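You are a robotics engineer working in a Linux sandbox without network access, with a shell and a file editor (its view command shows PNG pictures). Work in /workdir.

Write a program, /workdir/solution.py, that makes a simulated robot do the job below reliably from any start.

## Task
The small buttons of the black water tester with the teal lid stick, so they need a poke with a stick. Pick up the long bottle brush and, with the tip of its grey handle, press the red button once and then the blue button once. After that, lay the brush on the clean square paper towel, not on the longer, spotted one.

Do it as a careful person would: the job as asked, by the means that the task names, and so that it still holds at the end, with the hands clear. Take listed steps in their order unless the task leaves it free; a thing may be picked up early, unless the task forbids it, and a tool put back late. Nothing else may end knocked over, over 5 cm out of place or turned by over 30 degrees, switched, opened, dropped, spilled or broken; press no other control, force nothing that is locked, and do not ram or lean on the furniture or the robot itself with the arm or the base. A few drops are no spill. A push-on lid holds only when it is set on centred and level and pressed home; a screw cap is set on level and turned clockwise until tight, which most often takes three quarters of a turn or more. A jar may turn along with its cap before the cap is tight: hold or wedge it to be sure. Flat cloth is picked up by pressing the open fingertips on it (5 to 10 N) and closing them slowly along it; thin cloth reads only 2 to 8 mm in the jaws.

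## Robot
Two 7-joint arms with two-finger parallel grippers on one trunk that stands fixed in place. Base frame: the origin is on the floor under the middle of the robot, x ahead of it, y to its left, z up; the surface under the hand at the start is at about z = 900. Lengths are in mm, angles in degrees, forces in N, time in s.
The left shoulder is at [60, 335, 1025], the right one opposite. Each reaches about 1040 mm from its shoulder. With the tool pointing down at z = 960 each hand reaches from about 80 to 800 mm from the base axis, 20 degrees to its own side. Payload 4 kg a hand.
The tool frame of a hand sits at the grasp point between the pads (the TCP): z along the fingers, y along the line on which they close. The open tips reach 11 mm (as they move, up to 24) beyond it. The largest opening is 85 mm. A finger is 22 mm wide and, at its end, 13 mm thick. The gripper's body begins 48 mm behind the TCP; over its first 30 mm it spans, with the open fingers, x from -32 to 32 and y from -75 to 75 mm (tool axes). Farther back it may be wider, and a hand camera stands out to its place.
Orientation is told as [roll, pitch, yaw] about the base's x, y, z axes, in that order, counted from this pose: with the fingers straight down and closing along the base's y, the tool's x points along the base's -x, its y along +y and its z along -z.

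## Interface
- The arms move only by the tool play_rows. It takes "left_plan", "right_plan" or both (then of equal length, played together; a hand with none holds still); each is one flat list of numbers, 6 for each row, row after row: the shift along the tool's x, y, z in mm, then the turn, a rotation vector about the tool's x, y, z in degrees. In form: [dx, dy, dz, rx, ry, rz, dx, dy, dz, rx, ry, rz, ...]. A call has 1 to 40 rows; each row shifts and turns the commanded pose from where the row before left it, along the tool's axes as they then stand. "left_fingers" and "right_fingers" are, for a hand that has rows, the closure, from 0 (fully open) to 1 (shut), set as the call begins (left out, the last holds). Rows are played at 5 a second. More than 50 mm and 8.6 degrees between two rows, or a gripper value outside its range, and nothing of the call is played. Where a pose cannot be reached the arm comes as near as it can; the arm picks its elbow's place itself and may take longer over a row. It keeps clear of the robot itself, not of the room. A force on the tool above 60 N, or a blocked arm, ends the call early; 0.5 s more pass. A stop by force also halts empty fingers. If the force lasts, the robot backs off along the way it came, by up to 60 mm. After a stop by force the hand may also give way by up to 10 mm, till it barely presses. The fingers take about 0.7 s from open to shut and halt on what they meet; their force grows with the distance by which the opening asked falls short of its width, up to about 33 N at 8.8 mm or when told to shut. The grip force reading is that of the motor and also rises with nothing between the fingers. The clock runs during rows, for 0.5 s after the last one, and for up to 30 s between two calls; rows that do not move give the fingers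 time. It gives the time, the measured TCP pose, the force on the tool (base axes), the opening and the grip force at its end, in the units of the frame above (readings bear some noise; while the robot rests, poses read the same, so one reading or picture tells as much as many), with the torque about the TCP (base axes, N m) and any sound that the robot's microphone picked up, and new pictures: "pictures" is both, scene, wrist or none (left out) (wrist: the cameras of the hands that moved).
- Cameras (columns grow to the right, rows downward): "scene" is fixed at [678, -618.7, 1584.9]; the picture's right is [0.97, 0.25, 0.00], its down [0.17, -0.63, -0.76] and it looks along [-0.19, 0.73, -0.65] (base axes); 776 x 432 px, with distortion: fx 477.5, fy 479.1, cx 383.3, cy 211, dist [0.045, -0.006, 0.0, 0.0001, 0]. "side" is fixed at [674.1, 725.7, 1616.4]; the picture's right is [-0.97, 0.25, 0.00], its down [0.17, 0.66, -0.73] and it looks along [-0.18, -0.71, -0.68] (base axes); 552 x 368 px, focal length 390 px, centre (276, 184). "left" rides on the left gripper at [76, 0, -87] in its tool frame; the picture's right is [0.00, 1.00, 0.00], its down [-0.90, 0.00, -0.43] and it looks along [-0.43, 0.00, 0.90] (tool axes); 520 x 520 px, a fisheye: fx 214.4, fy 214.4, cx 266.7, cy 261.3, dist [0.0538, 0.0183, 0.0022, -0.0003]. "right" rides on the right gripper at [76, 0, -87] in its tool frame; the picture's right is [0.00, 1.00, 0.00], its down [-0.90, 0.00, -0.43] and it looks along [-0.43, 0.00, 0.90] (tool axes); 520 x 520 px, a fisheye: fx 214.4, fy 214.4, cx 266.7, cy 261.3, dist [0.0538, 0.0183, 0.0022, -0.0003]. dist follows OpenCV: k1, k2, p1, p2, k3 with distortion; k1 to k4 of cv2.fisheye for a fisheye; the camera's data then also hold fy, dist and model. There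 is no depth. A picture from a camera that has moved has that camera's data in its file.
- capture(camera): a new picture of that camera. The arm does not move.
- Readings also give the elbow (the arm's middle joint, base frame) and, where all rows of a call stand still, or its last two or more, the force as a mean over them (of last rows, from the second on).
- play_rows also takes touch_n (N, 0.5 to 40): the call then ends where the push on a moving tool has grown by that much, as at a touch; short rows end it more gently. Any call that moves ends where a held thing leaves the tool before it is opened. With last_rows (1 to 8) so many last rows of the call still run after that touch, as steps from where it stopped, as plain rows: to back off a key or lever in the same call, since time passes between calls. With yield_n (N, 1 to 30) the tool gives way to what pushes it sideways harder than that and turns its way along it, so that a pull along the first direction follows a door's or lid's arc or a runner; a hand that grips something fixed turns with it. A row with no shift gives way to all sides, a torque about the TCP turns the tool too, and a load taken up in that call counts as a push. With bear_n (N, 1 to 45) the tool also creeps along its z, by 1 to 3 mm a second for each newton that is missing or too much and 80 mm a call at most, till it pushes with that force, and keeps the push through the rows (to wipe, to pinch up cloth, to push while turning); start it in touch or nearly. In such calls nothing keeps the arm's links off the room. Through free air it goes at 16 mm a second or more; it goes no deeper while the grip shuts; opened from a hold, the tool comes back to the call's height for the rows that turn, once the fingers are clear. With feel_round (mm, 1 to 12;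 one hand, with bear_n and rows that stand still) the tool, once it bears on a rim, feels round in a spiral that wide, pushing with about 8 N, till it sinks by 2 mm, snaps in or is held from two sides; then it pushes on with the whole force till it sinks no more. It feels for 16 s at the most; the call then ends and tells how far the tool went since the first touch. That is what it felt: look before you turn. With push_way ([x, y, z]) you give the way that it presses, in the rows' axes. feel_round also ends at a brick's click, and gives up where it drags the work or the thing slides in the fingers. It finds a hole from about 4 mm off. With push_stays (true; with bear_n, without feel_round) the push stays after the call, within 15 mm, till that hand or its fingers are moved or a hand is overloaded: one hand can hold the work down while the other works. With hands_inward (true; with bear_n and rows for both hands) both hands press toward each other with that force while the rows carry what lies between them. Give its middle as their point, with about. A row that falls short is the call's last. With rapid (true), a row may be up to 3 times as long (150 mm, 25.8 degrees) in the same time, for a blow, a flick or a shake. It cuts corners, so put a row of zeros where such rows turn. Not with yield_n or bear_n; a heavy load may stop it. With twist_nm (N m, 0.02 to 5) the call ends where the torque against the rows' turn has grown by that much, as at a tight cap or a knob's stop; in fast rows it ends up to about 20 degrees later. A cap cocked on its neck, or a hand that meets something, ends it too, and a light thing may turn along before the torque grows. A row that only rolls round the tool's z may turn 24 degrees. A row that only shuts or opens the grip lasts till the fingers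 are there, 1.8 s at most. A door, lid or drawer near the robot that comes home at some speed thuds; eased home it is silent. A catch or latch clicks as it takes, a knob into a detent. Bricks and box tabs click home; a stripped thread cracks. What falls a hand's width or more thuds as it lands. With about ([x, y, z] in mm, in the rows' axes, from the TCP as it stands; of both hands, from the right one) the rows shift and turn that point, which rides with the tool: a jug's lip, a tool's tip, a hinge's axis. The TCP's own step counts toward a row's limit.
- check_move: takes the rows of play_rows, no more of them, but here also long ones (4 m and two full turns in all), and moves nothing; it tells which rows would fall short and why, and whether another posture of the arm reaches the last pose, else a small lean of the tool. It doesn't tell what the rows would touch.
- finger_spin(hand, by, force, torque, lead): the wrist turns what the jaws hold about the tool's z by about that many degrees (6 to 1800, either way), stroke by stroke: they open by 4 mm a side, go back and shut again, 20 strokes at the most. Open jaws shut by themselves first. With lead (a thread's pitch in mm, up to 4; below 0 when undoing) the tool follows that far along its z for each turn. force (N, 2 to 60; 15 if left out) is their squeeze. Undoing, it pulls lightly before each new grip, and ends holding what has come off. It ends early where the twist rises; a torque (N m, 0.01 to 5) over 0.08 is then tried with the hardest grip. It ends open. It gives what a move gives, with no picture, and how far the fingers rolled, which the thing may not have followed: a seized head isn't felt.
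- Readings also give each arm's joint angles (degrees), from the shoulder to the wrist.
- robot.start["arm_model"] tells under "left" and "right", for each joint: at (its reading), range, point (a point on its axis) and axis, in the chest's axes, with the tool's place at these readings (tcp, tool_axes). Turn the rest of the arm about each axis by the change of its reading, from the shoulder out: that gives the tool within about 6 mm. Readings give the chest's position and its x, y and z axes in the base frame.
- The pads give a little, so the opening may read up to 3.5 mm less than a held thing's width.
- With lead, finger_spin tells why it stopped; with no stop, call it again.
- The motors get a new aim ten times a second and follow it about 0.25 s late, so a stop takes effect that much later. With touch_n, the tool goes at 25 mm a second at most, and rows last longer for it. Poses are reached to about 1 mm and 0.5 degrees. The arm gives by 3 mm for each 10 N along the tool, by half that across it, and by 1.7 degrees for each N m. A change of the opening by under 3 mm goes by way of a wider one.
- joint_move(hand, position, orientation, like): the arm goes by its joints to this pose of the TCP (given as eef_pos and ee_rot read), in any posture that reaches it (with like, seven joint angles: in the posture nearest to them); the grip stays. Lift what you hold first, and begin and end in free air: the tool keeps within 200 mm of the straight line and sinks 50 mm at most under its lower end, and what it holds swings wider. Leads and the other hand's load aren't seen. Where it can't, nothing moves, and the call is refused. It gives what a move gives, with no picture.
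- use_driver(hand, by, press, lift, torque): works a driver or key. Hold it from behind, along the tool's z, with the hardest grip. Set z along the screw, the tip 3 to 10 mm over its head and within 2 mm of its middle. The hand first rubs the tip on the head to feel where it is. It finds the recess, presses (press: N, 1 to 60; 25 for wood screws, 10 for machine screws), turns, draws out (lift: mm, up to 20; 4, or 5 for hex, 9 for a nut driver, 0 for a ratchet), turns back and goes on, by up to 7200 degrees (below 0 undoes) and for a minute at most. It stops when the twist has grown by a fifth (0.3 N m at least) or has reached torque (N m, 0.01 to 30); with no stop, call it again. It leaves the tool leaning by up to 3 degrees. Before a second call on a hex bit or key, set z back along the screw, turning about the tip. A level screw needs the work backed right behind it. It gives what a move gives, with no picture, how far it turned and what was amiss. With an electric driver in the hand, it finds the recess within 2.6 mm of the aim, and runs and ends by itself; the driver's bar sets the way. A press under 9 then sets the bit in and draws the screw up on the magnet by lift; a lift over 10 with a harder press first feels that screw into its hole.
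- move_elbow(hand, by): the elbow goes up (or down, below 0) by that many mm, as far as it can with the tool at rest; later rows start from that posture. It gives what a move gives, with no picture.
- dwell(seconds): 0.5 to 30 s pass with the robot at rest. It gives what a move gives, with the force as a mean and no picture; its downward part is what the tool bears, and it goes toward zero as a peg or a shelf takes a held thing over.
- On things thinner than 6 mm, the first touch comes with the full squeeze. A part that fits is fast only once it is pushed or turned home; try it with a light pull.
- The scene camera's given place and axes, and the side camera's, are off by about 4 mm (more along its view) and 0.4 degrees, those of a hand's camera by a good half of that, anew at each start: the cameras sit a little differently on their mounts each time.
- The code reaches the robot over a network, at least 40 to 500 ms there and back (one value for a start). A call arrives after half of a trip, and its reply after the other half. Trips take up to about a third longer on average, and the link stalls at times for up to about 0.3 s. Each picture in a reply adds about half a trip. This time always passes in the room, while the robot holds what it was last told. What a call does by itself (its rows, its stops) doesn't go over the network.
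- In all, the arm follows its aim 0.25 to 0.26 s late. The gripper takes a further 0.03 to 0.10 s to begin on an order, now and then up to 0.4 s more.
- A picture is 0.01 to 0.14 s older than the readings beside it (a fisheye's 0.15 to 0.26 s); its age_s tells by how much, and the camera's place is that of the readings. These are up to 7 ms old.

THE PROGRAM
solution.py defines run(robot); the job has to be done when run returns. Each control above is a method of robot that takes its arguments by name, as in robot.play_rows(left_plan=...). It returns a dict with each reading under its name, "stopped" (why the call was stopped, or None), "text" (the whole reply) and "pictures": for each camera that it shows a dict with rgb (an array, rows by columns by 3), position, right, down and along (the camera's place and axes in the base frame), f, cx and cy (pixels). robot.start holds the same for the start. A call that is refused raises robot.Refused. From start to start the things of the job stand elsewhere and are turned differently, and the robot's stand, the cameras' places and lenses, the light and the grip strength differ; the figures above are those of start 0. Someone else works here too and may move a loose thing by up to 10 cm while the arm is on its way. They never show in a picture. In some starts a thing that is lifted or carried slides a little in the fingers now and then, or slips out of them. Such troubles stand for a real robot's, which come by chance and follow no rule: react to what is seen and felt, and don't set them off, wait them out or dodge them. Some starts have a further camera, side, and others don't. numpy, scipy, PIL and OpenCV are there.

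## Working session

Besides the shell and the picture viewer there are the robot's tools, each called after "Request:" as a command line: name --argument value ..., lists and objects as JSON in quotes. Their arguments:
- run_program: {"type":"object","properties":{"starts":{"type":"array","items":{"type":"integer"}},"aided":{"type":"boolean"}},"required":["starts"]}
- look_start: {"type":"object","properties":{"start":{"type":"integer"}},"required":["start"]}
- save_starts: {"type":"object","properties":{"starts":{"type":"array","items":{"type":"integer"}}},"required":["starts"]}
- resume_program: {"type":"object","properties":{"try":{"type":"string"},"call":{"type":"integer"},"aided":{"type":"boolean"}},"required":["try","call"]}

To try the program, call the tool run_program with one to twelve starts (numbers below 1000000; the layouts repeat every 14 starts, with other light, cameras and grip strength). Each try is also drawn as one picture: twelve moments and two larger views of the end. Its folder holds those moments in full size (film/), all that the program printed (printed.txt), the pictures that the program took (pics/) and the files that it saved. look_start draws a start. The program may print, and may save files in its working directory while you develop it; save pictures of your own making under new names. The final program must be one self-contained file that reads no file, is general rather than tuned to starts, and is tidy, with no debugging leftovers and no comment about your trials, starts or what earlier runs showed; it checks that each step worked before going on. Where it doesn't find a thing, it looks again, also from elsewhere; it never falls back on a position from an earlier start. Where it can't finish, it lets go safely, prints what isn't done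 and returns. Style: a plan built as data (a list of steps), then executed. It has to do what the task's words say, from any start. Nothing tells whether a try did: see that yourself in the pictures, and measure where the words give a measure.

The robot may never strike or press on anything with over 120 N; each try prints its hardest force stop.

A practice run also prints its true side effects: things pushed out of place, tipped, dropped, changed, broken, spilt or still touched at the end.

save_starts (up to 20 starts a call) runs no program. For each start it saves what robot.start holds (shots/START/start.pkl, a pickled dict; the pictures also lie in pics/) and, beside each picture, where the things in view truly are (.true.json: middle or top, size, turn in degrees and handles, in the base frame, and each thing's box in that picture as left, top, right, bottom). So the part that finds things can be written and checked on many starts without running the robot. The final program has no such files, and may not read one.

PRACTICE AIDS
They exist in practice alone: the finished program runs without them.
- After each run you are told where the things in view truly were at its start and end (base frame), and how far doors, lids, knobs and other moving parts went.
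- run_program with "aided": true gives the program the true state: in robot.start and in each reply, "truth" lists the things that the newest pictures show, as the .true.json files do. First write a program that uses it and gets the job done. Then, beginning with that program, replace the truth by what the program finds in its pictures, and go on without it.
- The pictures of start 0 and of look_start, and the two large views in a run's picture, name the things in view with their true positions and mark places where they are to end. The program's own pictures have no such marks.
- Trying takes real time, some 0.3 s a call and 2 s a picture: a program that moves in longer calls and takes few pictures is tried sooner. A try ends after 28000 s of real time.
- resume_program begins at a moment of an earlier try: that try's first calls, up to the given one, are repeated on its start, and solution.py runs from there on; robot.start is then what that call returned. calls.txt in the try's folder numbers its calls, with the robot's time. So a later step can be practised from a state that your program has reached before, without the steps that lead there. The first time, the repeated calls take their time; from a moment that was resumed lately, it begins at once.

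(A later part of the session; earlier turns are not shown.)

View /workdir/m0.png

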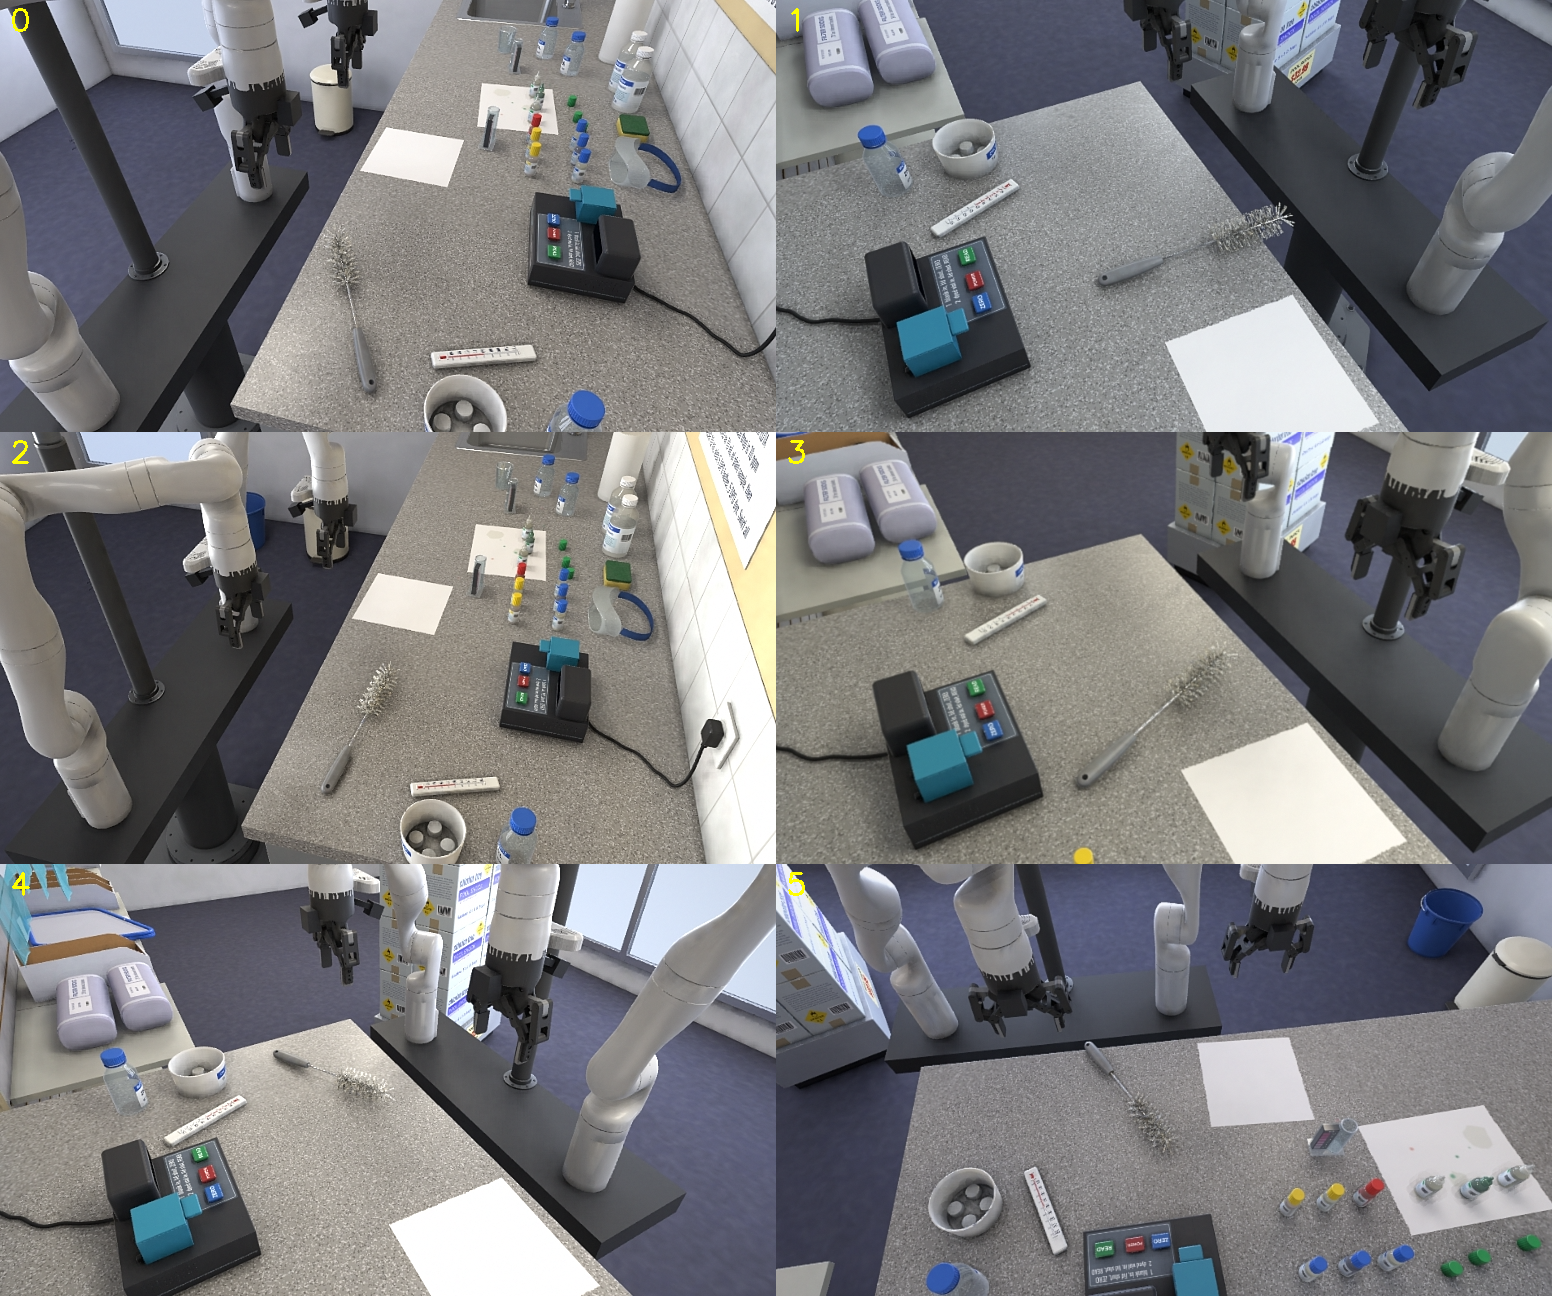

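View /workdir/m1.png

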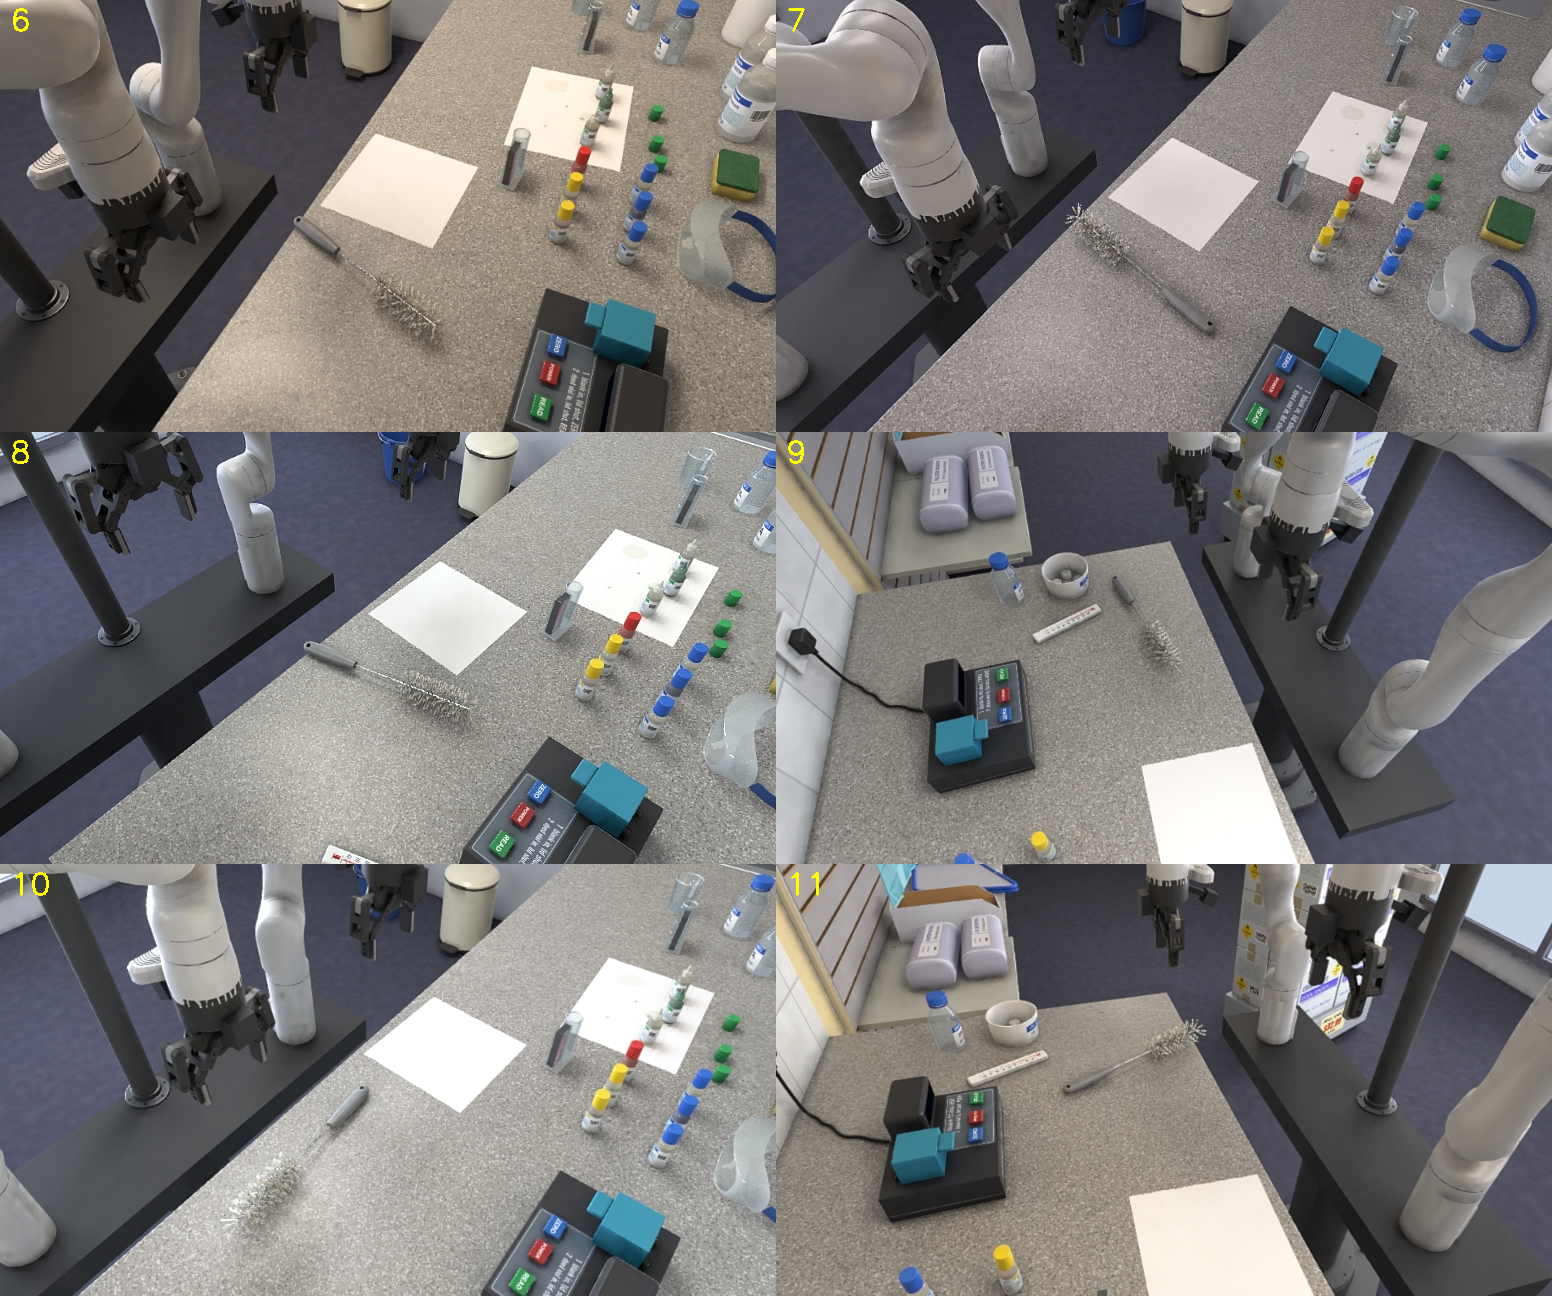

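```bash
cd /workdir; cat > z.py <<'E'
import pickle,cv2,numpy as np
def im(i,c): return pickle.load(open(f'shots/{i}/start.pkl','rb'))['pictures'][c]['rgb'][...,::-1]
def z(a,x,y,w,h,W=760): return cv2.resize(a[y:y+h,x:x+w],(W,int(W*h/w)),interpolation=cv2.INTER_CUBIC)
a=[z(im(6,'scene'),280,200,200,150),z(im(7,'scene'),270,190,200,150),z(im(6,'scene'),500,280,200,150),z(im(12,'scene'),300,150,200,150),z(im(3,'scene'),280,210,200,150),z(im(8,'scene'),290,180,200,150)]
cv2.imwrite('z.png',np.vstack([np.hstack(a[j*2:j*2+2]) for j in range(3)]))
a=[im(i,c) for i,c in [(0,'right'),(1,'left'),(2,'right'),(6,'left'),(10,'right'),(11,'right')]]
cv2.imwrite('z2.png',np.vstack([np.hstack(a[j*3:j*3+3]) for j in range(2)]))
E
python z.py
```

```text
(no output)
```

View /workdir/z.png

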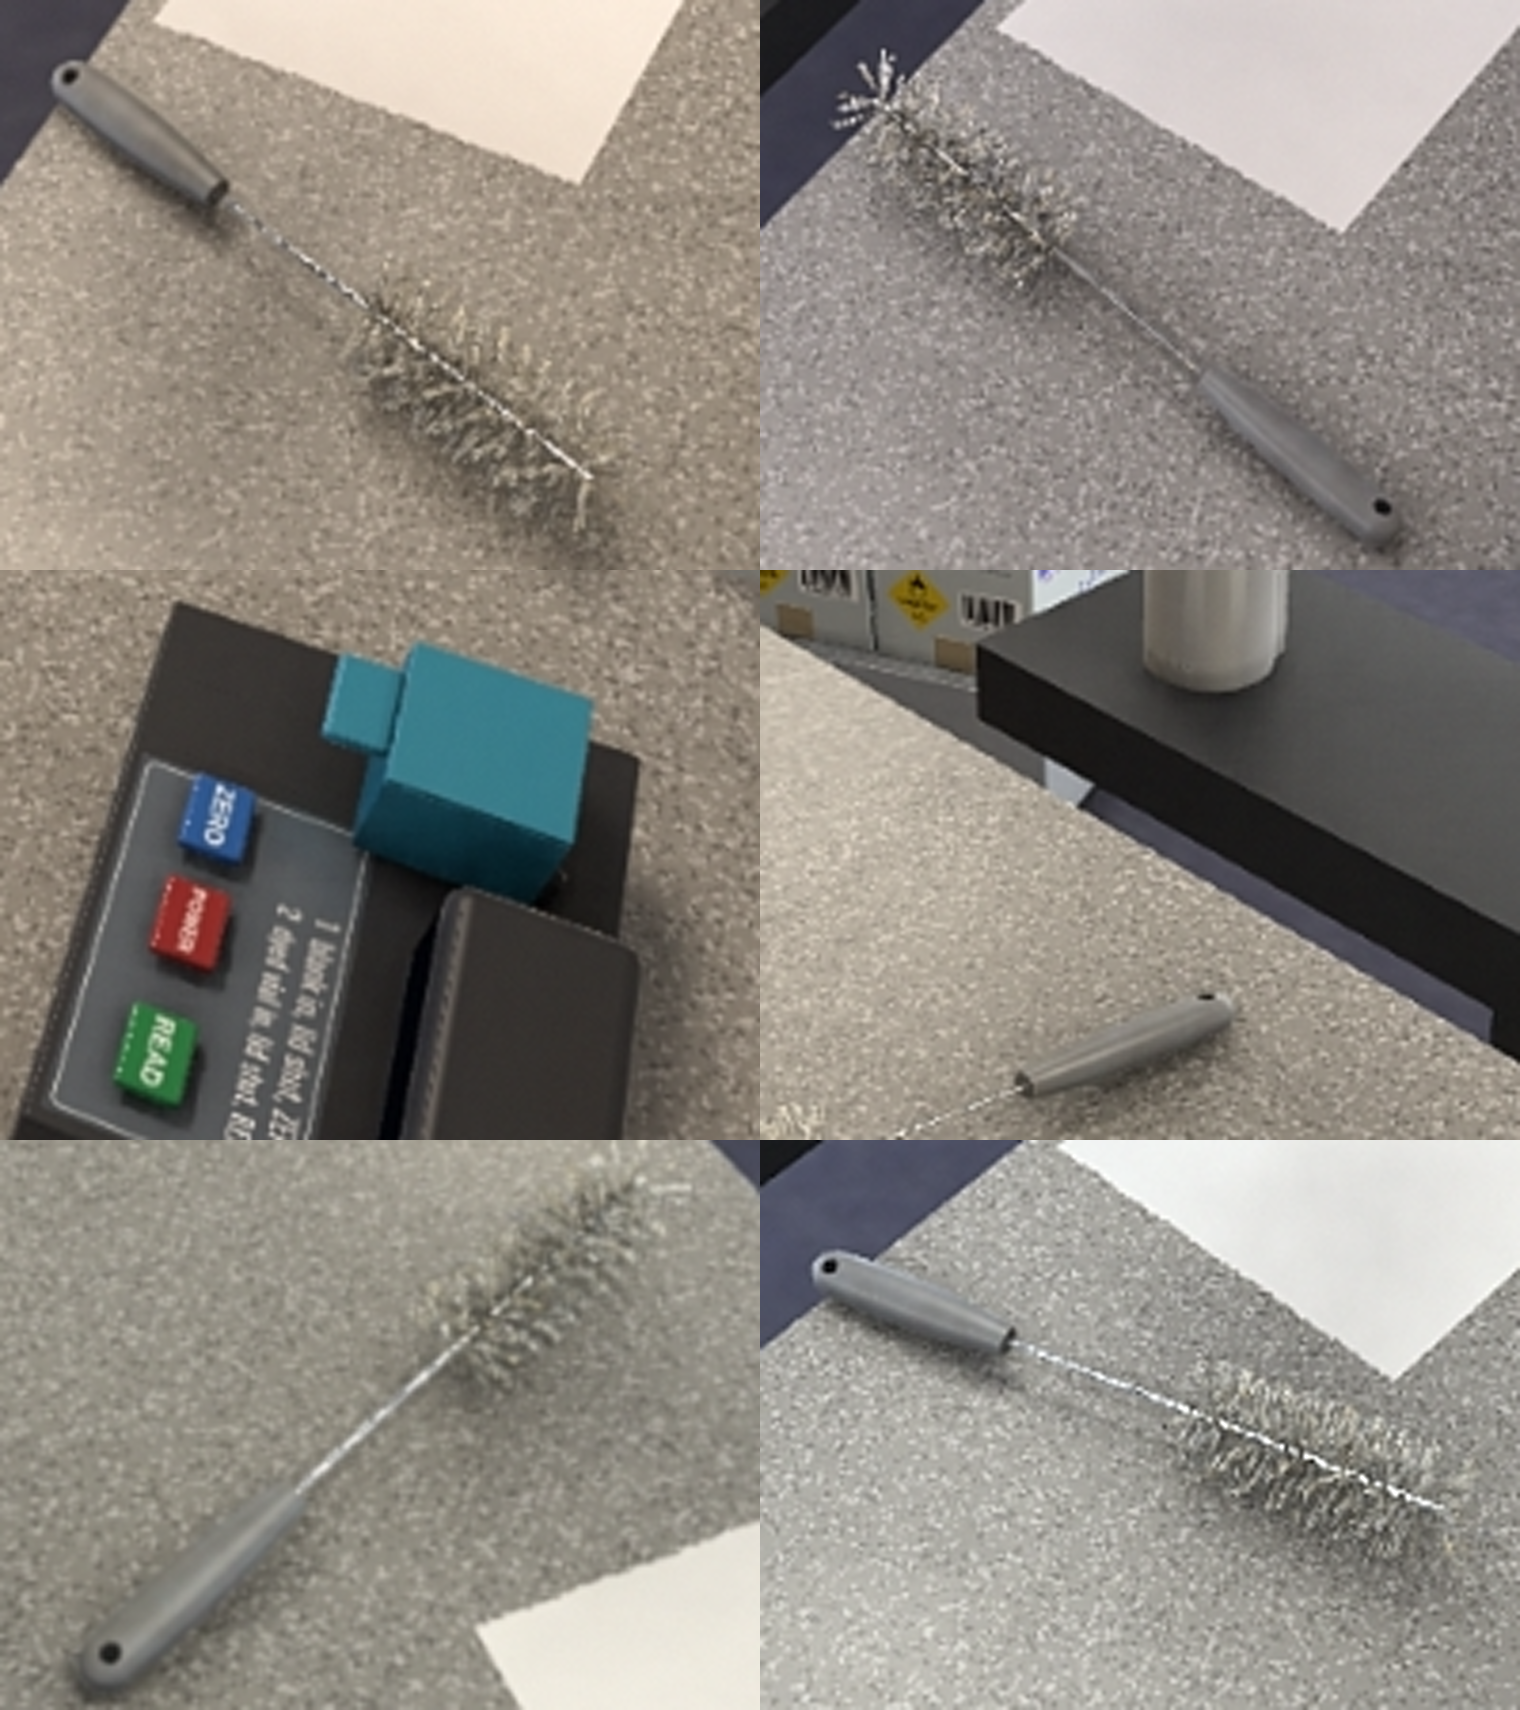

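View /workdir/z2.png

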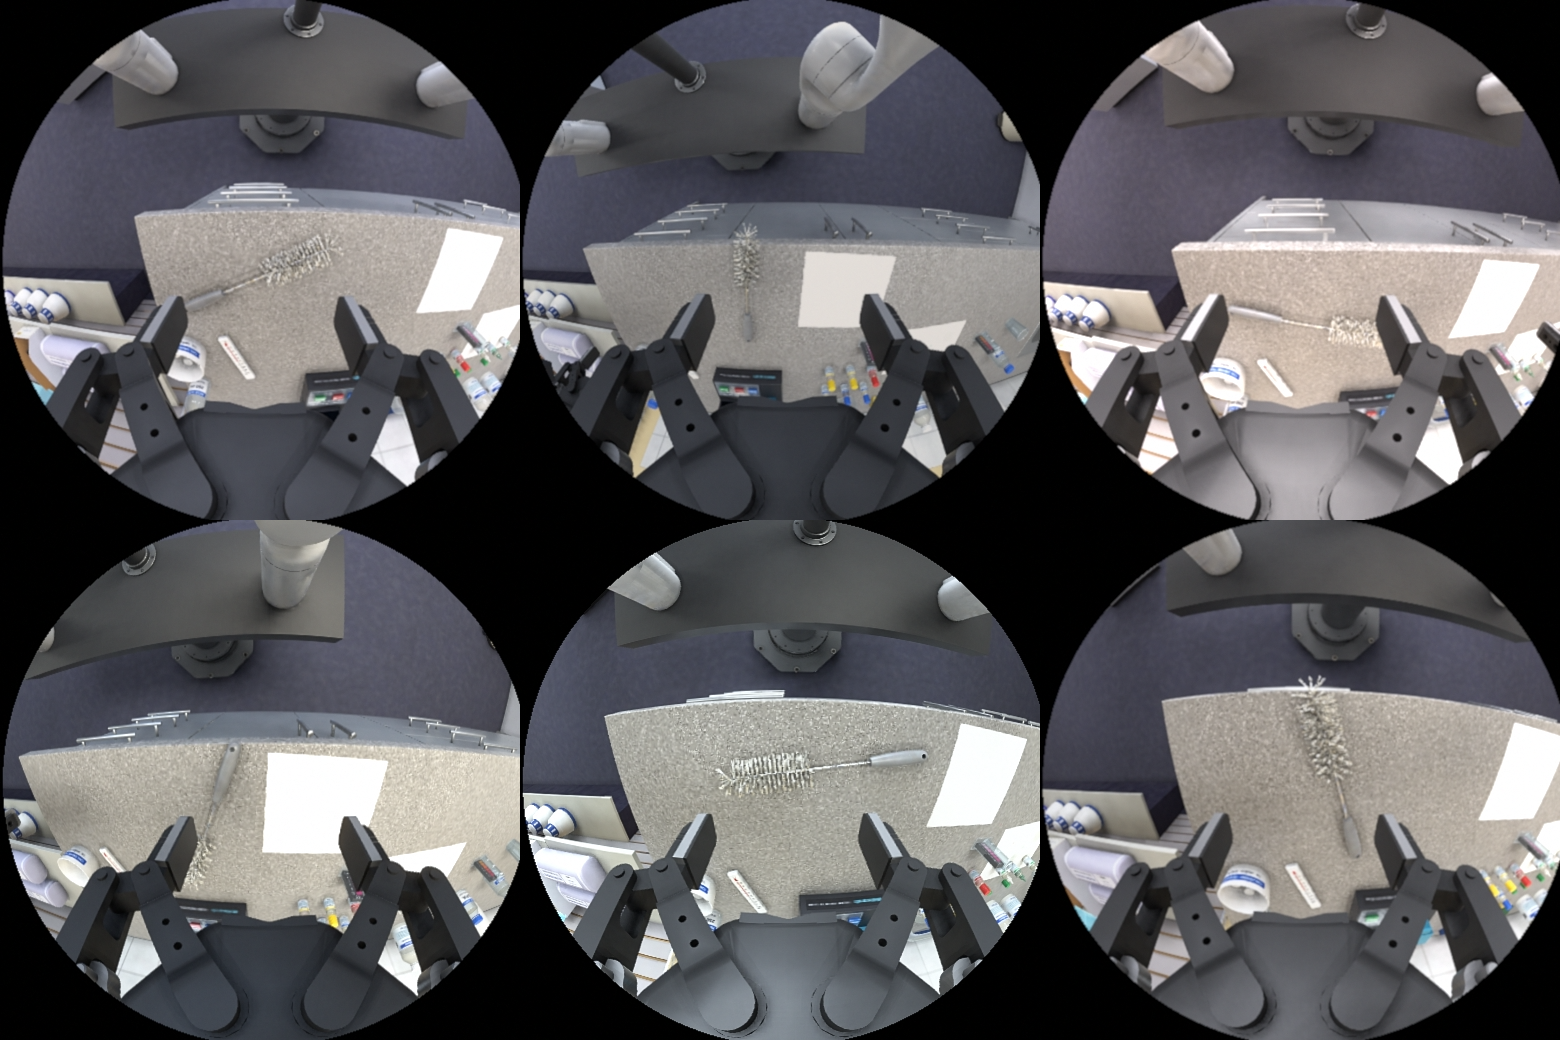

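```bash
cd /workdir; cat > geo.py <<'E'
import pickle,json,glob,numpy as np,cv2
def load(i): return pickle.load(open(f'/workdir/shots/{i}/start.pkl','rb'))
def truth(i):
    T={}
    for f in glob.glob(f'/workdir/shots/{i}/pics/*.true.json'):
        for t in json.load(open(f))['things']: T[t['name']]=t
    return T
def project(p,P):
    d=np.asarray(P,float)-p['position']
    x,y,z=d@np.asarray(p['right']),d@np.asarray(p['down']),d@np.asarray(p['along'])
    k=p.get('dist')
    if p.get('model')=='fisheye':
        r=np.hypot(x,y)+1e-9; t=np.arctan2(r,z); t2=t*t
        s=t*(1+t2*(k[0]+t2*(k[1]+t2*(k[2]+t2*k[3]))))/r
        u,v=x*s,y*s
    else:
        u,v=x/z,y/z
        if k is not None:
            r2=u*u+v*v; s=1+r2*(k[0]+r2*(k[1]+r2*k[4]))
            u,v=u*s+2*k[2]*u*v+k[3]*(r2+2*u*u), v*s+k[2]*(r2+2*v*v)+2*k[3]*u*v
    return np.stack([p['cx']+p['f']*u,p['cy']+p.get('fy',p['f'])*v],-1)
def ray(p,uv):
    uv=np.asarray(uv,float)
    K=np.array([[p['f'],0,p['cx']],[0,p.get('fy',p['f']),p['cy']],[0,0,1]])
    q=uv.reshape(-1,1,2)
    if p.get('model')=='fisheye': n=cv2.fisheye.undistortPoints(q,K,np.array(p['dist'],float))
    else: n=cv2.undistortPoints(q,K,np.array(p.get('dist',[0]*5),float))
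    n=n.reshape(uv.shape)
    d=n[...,:1]*p['right']+n[...,1:]*p['down']+p['along']
    return d/np.linalg.norm(d,axis=-1,keepdims=True)
def onz(p,uv,z):
    d=ray(p,uv); return p['position']+d*((z-p['position'][2])/d[...,2:])
def ortho(p,x0,x1,y0,y1,z,res=1.0):
    X,Y=np.meshgrid(np.arange(x0,x1,res),np.arange(y0,y1,res),indexing='ij')
    uv=project(p,np.stack([X,Y,np.full_like(X,z)],-1)).astype(np.float32)
    return cv2.remap(p['rgb'],uv[...,0],uv[...,1],cv2.INTER_CUBIC)
def tri(ps,uvs):
    A=0;b=0
    for p,uv in zip(ps,uvs):
        d=ray(p,uv); M=np.eye(3)-np.outer(d,d); A=A+M; b=b+M@p['position']
    return np.linalg.solve(A,b)
def save(n,a): cv2.imwrite(n,np.ascontiguousarray(a[...,::-1]) if a.ndim==3 else a)
E
python -c "
from geo import *
rows=[]
for i in (10,6,8,3):
  s=load(i);t=truth(i)['bottle brush']
  for c in ('scene','side','left','right'):
    p=s['pictures'][c]
    a=np.radians(t['yaw']);h=np.array(t['handles'][0]);u=np.array([np.cos(a),np.sin(a),0.085]);v=np.array([-np.sin(a),np.cos(a),0])
    S,W=np.meshgrid(np.arange(-80,310,.5),np.arange(-45,45,.5))
    uv=project(p,h+S[...,None]*u+W[...,None]*v).astype(np.float32)
    o=cv2.remap(p['rgb'],uv[...,0],uv[...,1],cv2.INTER_CUBIC)
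    for k in range(-50,301,50): cv2.line(o,(int((k+80)*2),0),(int((k+80)*2),12),(255,0,0),1)
    cv2.putText(o,f'{i} {c}',(5,170),0,.6,(255,255,0),1)
    rows.append(o)
save('z.png',np.vstack([np.hstack(rows[j*2:j*2+2]) for j in range(8)]))
"
```

```text
(no output)
```

View /workdir/z.png

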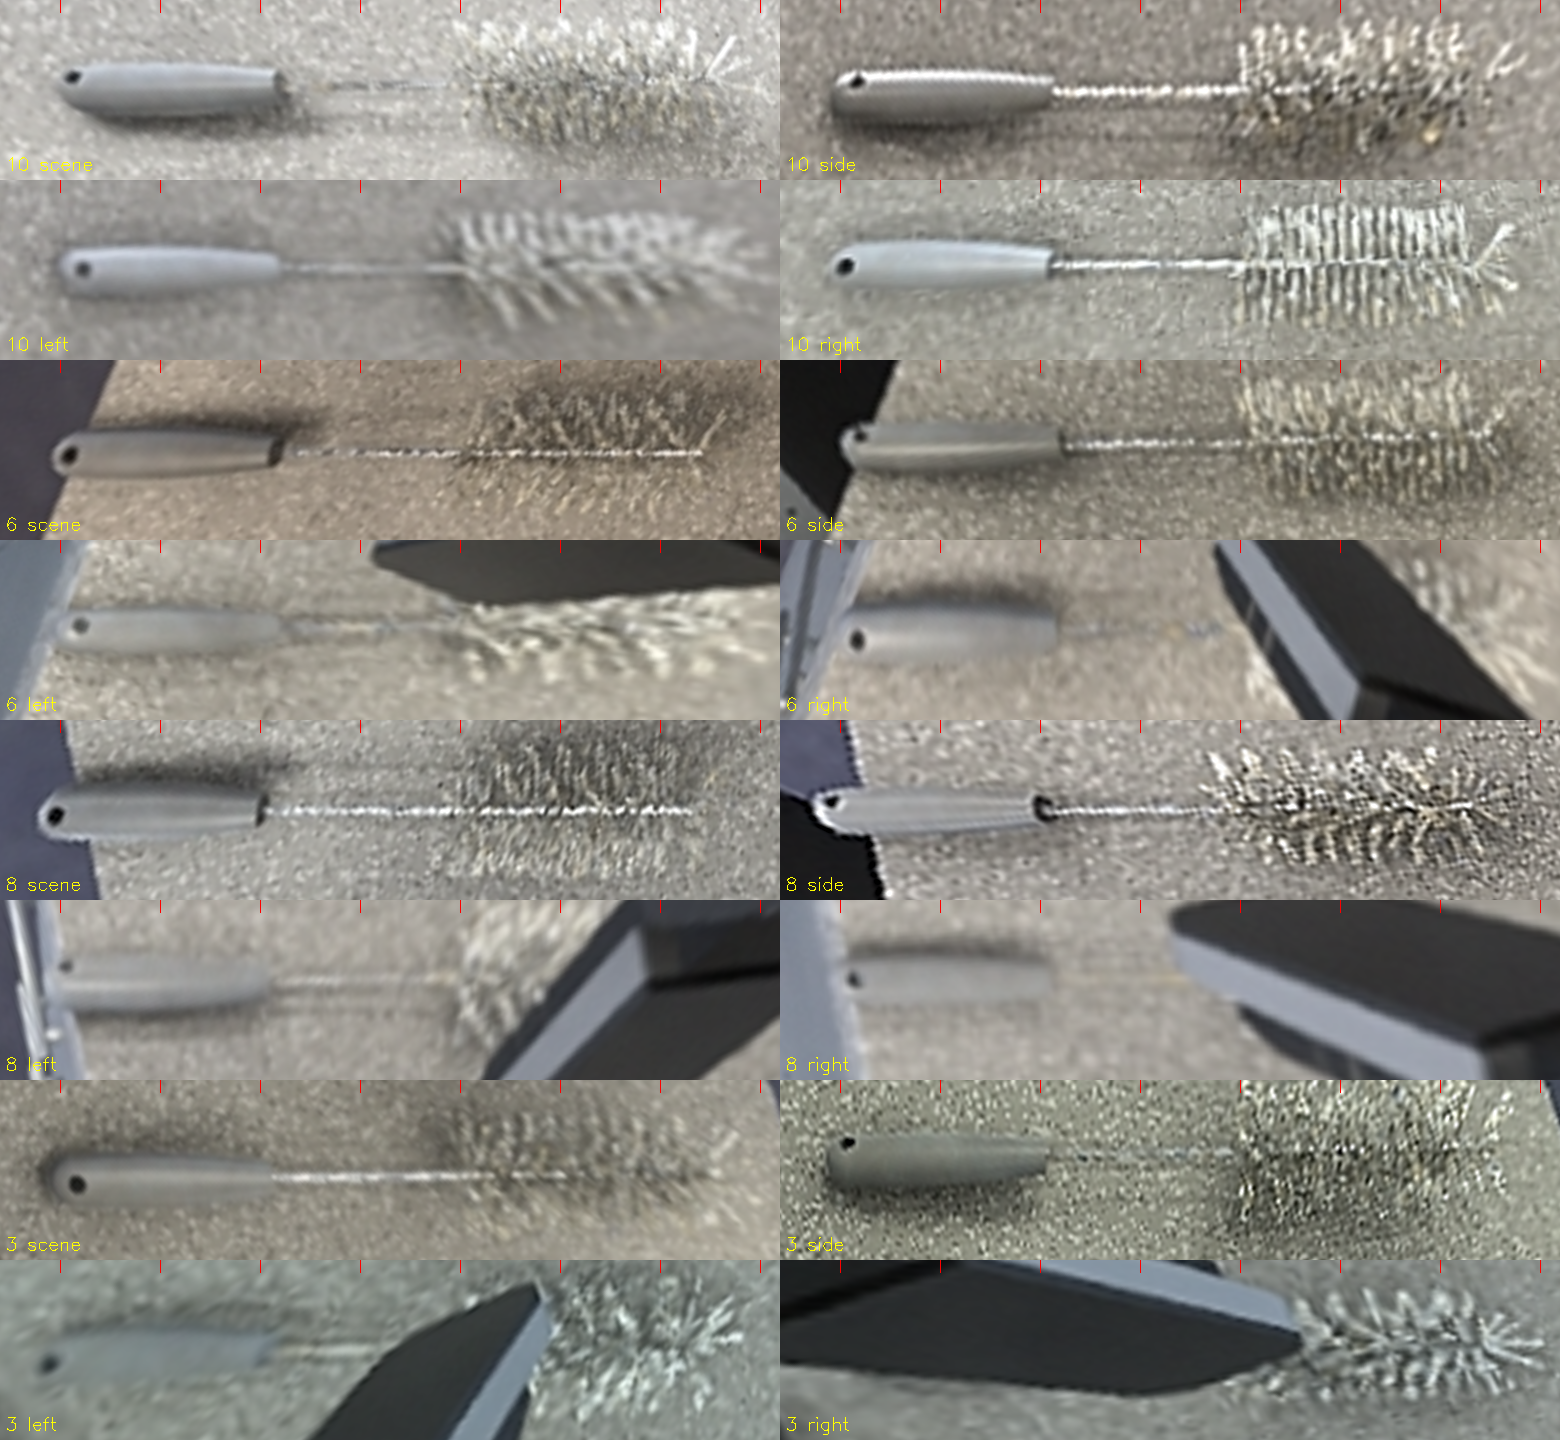

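```bash
cd /workdir; cat > kin.py <<'E'
from geo import *
from scipy.spatial.transform import Rotation as Rot
S=np.array([60,335,1025.])
for i in range(14):
    t=truth(i)['bottle brush'];a=np.radians(t['yaw']);u=np.array([np.cos(a),np.sin(a),0]);g=np.array(t['handles'][0])+u*15+[0,0,12]
    out=[]
    for tilt in (-20,-10,0,10,20,30):
        w=g+309.5*(np.cos(np.radians(tilt))*np.array([0,0,1])+np.sin(np.radians(tilt))*u)
        out.append(round(np.linalg.norm(w-S)))
    az=np.degrees(np.arctan2(g[1]-335,g[0]-60))
    print(i,g.round(),t['yaw'],out,'j7',round((az-t['yaw']+180)%360-180))
m=load(0)['arm_model']['left']
P=np.array(m['point']);print(np.linalg.norm(P[3]-P[1]),np.linalg.norm(P[5]-P[3]),np.linalg.norm(np.array(m['tcp'])-P[5]))
E
python kin.py
```

```text
0 [ 538. -202.  925.] 119.0 [844, 798, 749, 697, 645, 593] j7 -167
1 [587. 152. 925.] 175.0 [688, 644, 596, 546, 494, 443] j7 166
2 [ 553. -213.  925.] 83.0 [833, 800, 766, 732, 699, 668] j7 -131
3 [681. 172. 925.] -159.0 [755, 716, 675, 633, 591, 551] j7 144
4 [ 523. -147.  925.] 115.0 [793, 748, 700, 651, 600, 551] j7 -161
5 [368. 122. 925.] 28.0 [389, 408, 429, 451, 474, 496] j7 -63
6 [429. 221. 925.] -21.0 [339, 391, 439, 485, 528, 566] j7 4
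7 [639. 118. 925.] 173.0 [747, 701, 653, 602, 550, 499] j7 166
8 [474. 169. 924.] 11.0 [408, 450, 492, 532, 570, 605] j7 -33
9 [ 485. -154.  925.] 102.0 [767, 725, 681, 635, 590, 545] j7 -151
10 [403. 109. 925.] -84.0 [401, 430, 461, 491, 521, 549] j7 51
11 [612. -66. 925.] -162.0 [773, 744, 713, 683, 654, 627] j7 126
12 [556.  71. 925.] -7.0 [502, 551, 600, 646, 689, 728] j7 -21
13 [678.  13. 925.] -168.0 [805, 767, 728, 688, 648, 610] j7 140
420.7291052446931 314.37231112170167 309.5000161550884
```

```bash
cd /workdir; cat > lib0.py <<'E'
import numpy as np, cv2, pickle
from scipy.spatial.transform import Rotation as Rot
DOWN=np.diag([-1.,1,-1])
def frame(head,pitch):
    """x toward head, z down; pitch raises x and swings z toward head"""
    return Rot.from_euler('ZY',[head,-pitch],degrees=True).as_matrix()@np.diag([1.,-1,-1])
class Bot:
    def __init__(s,robot):
        s.r=robot; s.last=robot.start; s.n=0; s.log=[]
        s.head={}
        for h in('left','right'):
            p,R=s.pose(h); hd=np.degrees(np.arctan2(R[0,1],-R[1,1]))
            s.head[h]=hd if np.sign(hd)==(-1 if h=='left' else 1) else hd-360*np.sign(hd)
    def pose(s,h):
        return np.array(s.last[h+'_eef_pos'],float),Rot.from_euler('xyz',s.last[h+'_ee_rot'],degrees=True).as_matrix()@DOWN
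    def hp(s,h):
        p,R=s.pose(h); hd=np.degrees(np.arctan2(R[0,1],-R[1,1]))
        hd+=360*round((s.head[h]-hd)/360)
        return hd,np.degrees(np.arctan2(R[2,0],-R[2,2]))
    def rows(s,h,pos,head,pitch,mm=40,deg=7.5):
        p,R=s.pose(h); h0,t0=s.hp(h); pos=np.array(pos,float)
        n=max(1,int(np.ceil(max(np.linalg.norm(pos-p)/mm,np.hypot(head-h0,pitch-t0)/deg))))
        out=[];p0=p
        for k in range(1,n+1):
            f=k/n;q=p0+f*(pos-p0);Q=frame(h0+f*(head-h0),t0+f*(pitch-t0))
            out.append(np.r_[R.T@(q-p),Rot.from_matrix(R.T@Q).as_rotvec(degrees=True)]);p,R=q,Q
        return out
    def go(s,h,pos,head=None,pitch=None,mm=40,deg=7.5,tag='',**kw):
        h0,t0=s.hp(h)
        head=h0 if head is None else head; pitch=t0 if pitch is None else pitch
        rows=s.rows(h,pos,head,pitch,mm,deg)
        if 'fingers' in kw: kw[h+'_fingers']=kw.pop('fingers')
        for k in range(0,len(rows),40):
            s.last=s.r.play_rows(**{h+'_plan':[float(x) for x in np.ravel(rows[k:k+40])]},**kw)
            if s.last['stopped']: break
        s.head[h]=head
        s.rep(h,tag,pos)
        return s.last
    def still(s,h,n=4,tag='',**kw):
        if 'fingers' in kw: kw[h+'_fingers']=kw.pop('fingers')
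        s.last=s.r.play_rows(**{h+'_plan':[0.]*6*n},**kw); s.rep(h,tag)
    def rep(s,h,tag,pos=None):
        L=s.last
        ex=[l for l in L['text'].split('\n') if not l.startswith(('left_','right_','chest','clock'))]
        print(f"[{L['clock']}] {tag} {h} p={L[h+'_eef_pos']} want={None if pos is None else np.round(pos,1)} hp={np.round(s.hp(h),1)} F={L[h+'_force']} T={L[h+'_wrist_torque']} w={L[h+'_gripper_width']} gf={L[h+'_gripper_force']} q={L[h+'_joint angles']} stop={L['stopped']} {ex}")
    def snap(s,tag,cams):
        out={}
        for c in cams:
            r=s.r.capture(camera=c); out[c]=r['pictures'][c]
            tr=r.get('truth')
            s.log.append(dict(tag=tag,cam=c,pic=out[c],truth=tr,read={k:v for k,v in s.last.items() if k not in('pictures','truth')}))
            for t in (tr['things'] if isinstance(tr,dict) else tr or []):
                if t['name'] in('bottle brush','power button','zero button'): print('    ',tag,c,{k:v for k,v in t.items() if k not in('box','axis','moves','shut_open')})
        return out
    def dump(s): pickle.dump(s.log,open('log.pkl','wb'))
def things(rep):
    tr=rep['truth']; tr=tr['things'] if isinstance(tr,dict) else tr
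    return {t['name']:t for t in tr}
def wrap(a): return (a+180)%360-180
E
cat > e1.py <<'E'
def run(robot):
    b=Bot(robot)
    try: go(b,robot)
    finally: b.dump()
def go(b,robot):
    T=things(robot.start); t=T['bottle brush']
    red=np.array(T['power button']['handles'][0]); blue=np.array(T['zero button']['handles'][0]); tw=np.array(T['spare paper towel']['centre'])
    a=np.radians(t['yaw']);u=np.array([np.cos(a),np.sin(a),0]);h=np.array(t['handles'][0])
    tilt=12
    print(b.head)
    b.go('right',[450,-330,1200],60,0,tag='park')
    az=np.degrees(np.arctan2(h[1]-335,h[0]-60)); hd=az+wrap(t['yaw']-az)
    z=frame(hd,-tilt)[:,2]
    g=h+u*17+[0,0,1.4]-z*12.5
    b.go('left',[g[0],g[1],1130],hd,-tilt,tag='hover'); b.snap('hover',['left'])
    b.go('left',g-z*80,tag='low',fingers=.35); b.snap('low',['left'])
    b.go('right',[g[0]+20,g[1]-330,1080],90,65,tag='watch')
    b.go('left',g,mm=15,touch_n=5,tag='down'); b.snap('down',['left','right'])
    b.still('left',6,fingers=1,tag='close'); b.snap('closed',['left','right'])
    b.go('left',g+[0,0,150],mm=20,tag='lift'); b.snap('lift',['left','right'])
    b.go('right',[500,-250,1150],55,65,tag='back')
    b.go('left',[600,180,1100],-20,20,tag='turn')
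    pit=90-tilt-4.8
    R=frame(-20,pit); tip=R.T@np.array([0,0,-69.])+[0,0,12.5]
    b.go('left',red+[0,0,50]-R@tip,-20,pit,tag='above')
    b.go('right',red+[-90,-130,60],55,75,tag='watch'); b.snap('above',['left','right','scene'])
    for B in(red,blue):
        b.go('left',B+[0,0,30]-R@tip,-20,pit,tag='over')
        b.go('left',B+[0,0,8]-R@tip,-20,pit,tag='near'); b.snap('near',['left','right'])
        b.still('left',4)
        F0=b.last['left_force'][2]
        b.go('left',B+[0,0,-8]-R@tip,-20,pit,mm=1,touch_n=2,tag='touch'); b.snap('touch',['right'])
        for k in range(12):
            b.last=robot.play_rows(left_plan=[float(x) for x in np.r_[R.T@[0,0,-.8],0,0,0]]+[0.]*18,pictures='none'); b.rep('left','push')
            b.snap('push',['right'])
            if abs(b.last['left_force'][2]-F0)>18: break
        b.go('left',B+[0,0,40]-R@tip,-20,pit,tag='off'); b.snap('off',['right','left'])
    b.go('right',[450,-250,1200],55,40,tag='park')
    b.go('left',[620,200,1120],-20,pit,tag='away')
    hd=-48;a=np.radians(hd);u=np.array([np.cos(a),np.sin(a),0]); z=frame(hd,-tilt)[:,2]
    g=tw-u*(113-17)+[0,0,14.4]-z*12.5
    b.go('left',g+[0,0,150],hd,-tilt,tag='overtowel'); b.snap('overtowel',['left'])
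    b.go('left',g+[0,0,15],tag='lower')
    b.go('left',g+[0,0,-4],mm=2,touch_n=3,tag='set'); b.snap('set',['left'])
    b.still('left',5,fingers=.45,tag='open')
    b.go('left',g+[0,0,180],tag='up'); b.snap('end',['left'])
E
cat lib0.py e1.py > solution.py
```

```text
(no output)
```

Request:
run_program --starts '[6]' --aided true

```text
start 6: the program ran to its end; ended at 119 s after 100 calls; force stops 0; side effects: none; picture: runs/002_start6/film.png
truly, at the start (base frame, mm): bottle brush middle [519.0, 183.0, 932.0], turned -21.0 degrees; power button middle [830.0, 105.0, 966.0], slid to -0.0 (shut 0.0, open 3.0); zero button middle [830.0, 148.0, 966.0], slid to -0.0 (shut 0.0, open 3.0); spare paper towel middle [500.0, 400.0, 900.0]; pool thermometer middle [704.0, -100.0, 907.0], turned -70.0 degrees; chlorine tablet middle [656.0, -230.0, 911.0], turned -90.0 degrees; tablet tub middle [684.0, -230.0, 930.0], turned -90.0 degrees; chlorine comparator middle [678.0, 504.0, 947.0], turned -96.0 degrees; chlorine tablet middle [684.0, -258.0, 911.0], turned -90.0 degrees; chlorine tablet middle [712.0, -230.0, 911.0], turned -90.0 degrees
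truly, at the end (base frame, mm): bottle brush middle [499.0, 398.0, 933.0], turned -48.0 degrees; power button middle [830.0, 105.0, 966.0], slid to -0.0 (shut 0.0, open 3.0); zero button middle [830.0, 148.0, 966.0], slid to -0.0 (shut 0.0, open 3.0); spare paper towel middle [500.0, 400.0, 900.0]; chlorine comparator middle [678.0, 504.0, 947.0], turned -96.0 degrees; chlorine tablet middle [656.0, -230.0, 911.0], turned -90.0 degrees; tablet tub middle [684.0, -230.0, 930.0], turned -90.0 degrees; chlorine tablet middle [684.0, -258.0, 911.0], turned -90.0 degrees; chlorine tablet middle [684.0, -202.0, 911.0], turned -90.0 degrees; yellow dropper cap middle [790.0, 460.0, 971.0], turned -82.0 degrees; red dropper cap middle [790.0, 530.0, 971.0], turned -79.0 degrees; yellow dropper cap middle [790.0, 390.0, 971.0], turned -85.0 degrees; chlorine tablet middle [712.0, -230.0, 911.0], turned -90.0 degrees; dpd buffer dropper middle [790.0, 460.0, 940.0], turned -82.0 degrees; phenol red dropper middle [790.0, 530.0, 940.0], turned -79.0 degrees; dpd dye dropper middle [790.0, 390.0, 940.0], turned -85.0 degrees
truly, parts that move: power button slides from 0 (shut) to 3 (open) mm: -0 at the start, -0 to 3 on the way, -0 at the end; zero button slides from 0 (shut) to 3 (open) mm: -0 at the start, -0 to 3 on the way, -0 at the end; read button slides from 0 (shut) to 3 (open) mm: -0 at the start, -0 to -0 on the way, -0 at the end; top right test bench drawer slides from 0 (shut) to 655 (open) mm: 0 at the start, 0 to 0 on the way, 0 at the end; right test bench cupboard door turns from 0 (shut) to 94 (open) degrees: 0 at the start, 0 to 0 on the way, 0 at the end; photometer lid turns from 0 (shut) to 88 (open) degrees: -0 at the start, -0 to -0 on the way, -0 at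 the end
483.0, 1062.0]]}
     overtowel left {'name': 'power button', 'centre': [830.0, 105.0, 966.0], 'handles': [[830.0, 105.0, 969.0]], 'now': -0.0}
     overtowel left {'name': 'zero button', 'centre': [830.0, 148.0, 966.0], 'handles': [[830.0, 148.0, 969.0]], 'now': -0.0}
[111.8] lower left p=[437.1, 469.8, 941.9] want=[437.5 469.4 941.6] hp=[-48. -12.] F=[0.2, -0.2, -0.4] T=[0.01, 0.03, -0.01] w=24.0 gf=38.0 q=[33.5, 40.4, 76.2, 100.9, -28.7, 71.0, 97.3] stop=None ["left joints allow a turn about the tool's z of: [110.0, -310.0]"]
[114.4] set left p=[437.3, 469.0, 926.9] want=[437.5 469.4 922.6] hp=[-48.1 -11.9] F=[-0.7, -0.7, 1.4] T=[-0.01, -0.02, 0.02] w=24.0 gf=37.9 q=[32.7, 41.2, 74.6, 102.2, -29.7, 68.8, 97.6] stop=stopped in row 10 (left hand): the force on the tool changed by as much as was asked; the commanded pose now lies on the row's line, as far along as the tool got ["left joints allow a turn about the tool's z of: [170.0, -310.0]", "stopped in row 10 (left hand): the force on the tool changed by as much as was asked; the commanded pose now lies on the row's line, as far along as the tool got"]
     set left {'name': 'bottle brush', 'centre': [498.0, 397.0, 933.0], 'size': [328.0, 58.0, 65.0], 'yaw': -48.0, 'tilt': 0, 'foot_top_z': [900.0, 965.0], 'handles': [[425.0, 482.0, 913.0]]}
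     set left {'name': 'power button', 'centre': [830.0, 105.0, 966.0], 'handles': [[830.0, 105.0, 969.0]], 'now': -0.0}
     set left {'name': 'zero button', 'centre': [830.0, 148.0, 966.0], 'handles': [[830.0, 148.0, 969.0]], 'now': -0.0}
[116.7] open left p=[437.3, 468.9, 927.0] want=None hp=[-48.1 -11.9] F=[-0.5, 0.0, 0.4] T=[-0.01, 0.02, 0.01] w=46.6 gf=0.0 q=[32.7, 41.2, 74.6, 102.2, -29.7, 68.8, 97.6] stop=None ["left joints allow a turn about the tool's z of: [170.0, -310.0]"]
[118.4] up left p=[437.9, 469.6, 1106.2] want=[ 437.5  469.4 1106.6] hp=[-48.1 -11.9] F=[0.0, 0.1, -0.1] T=[0.0, 0.01, 0.0] w=46.6 gf=0.2 q=[34.9, 30.8, 82.3, 79.2, -18.7, 94.9, 92.2] stop=None ["left joints allow a turn about the tool's z of: [100.0, -300.0]"]
     end left {'name': 'bottle brush', 'centre': [499.0, 398.0, 933.0], 'size': [328.0, 58.0, 65.0], 'yaw': -48.0, 'tilt': 0, 'foot_top_z': [900.0, 965.0], 'handles': [[426.0, 483.0, 913.0]]}
     end left {'name': 'power button', 'centre': [830.0, 105.0, 966.0], 'handles': [[830.0, 105.0, 969.0]], 'now': -0.0}
     end left {'name': 'zero button', 'centre': [830.0, 148.0, 966.0], 'handles': [[830.0, 148.0, 969.0]], 'now': -0.0}
```

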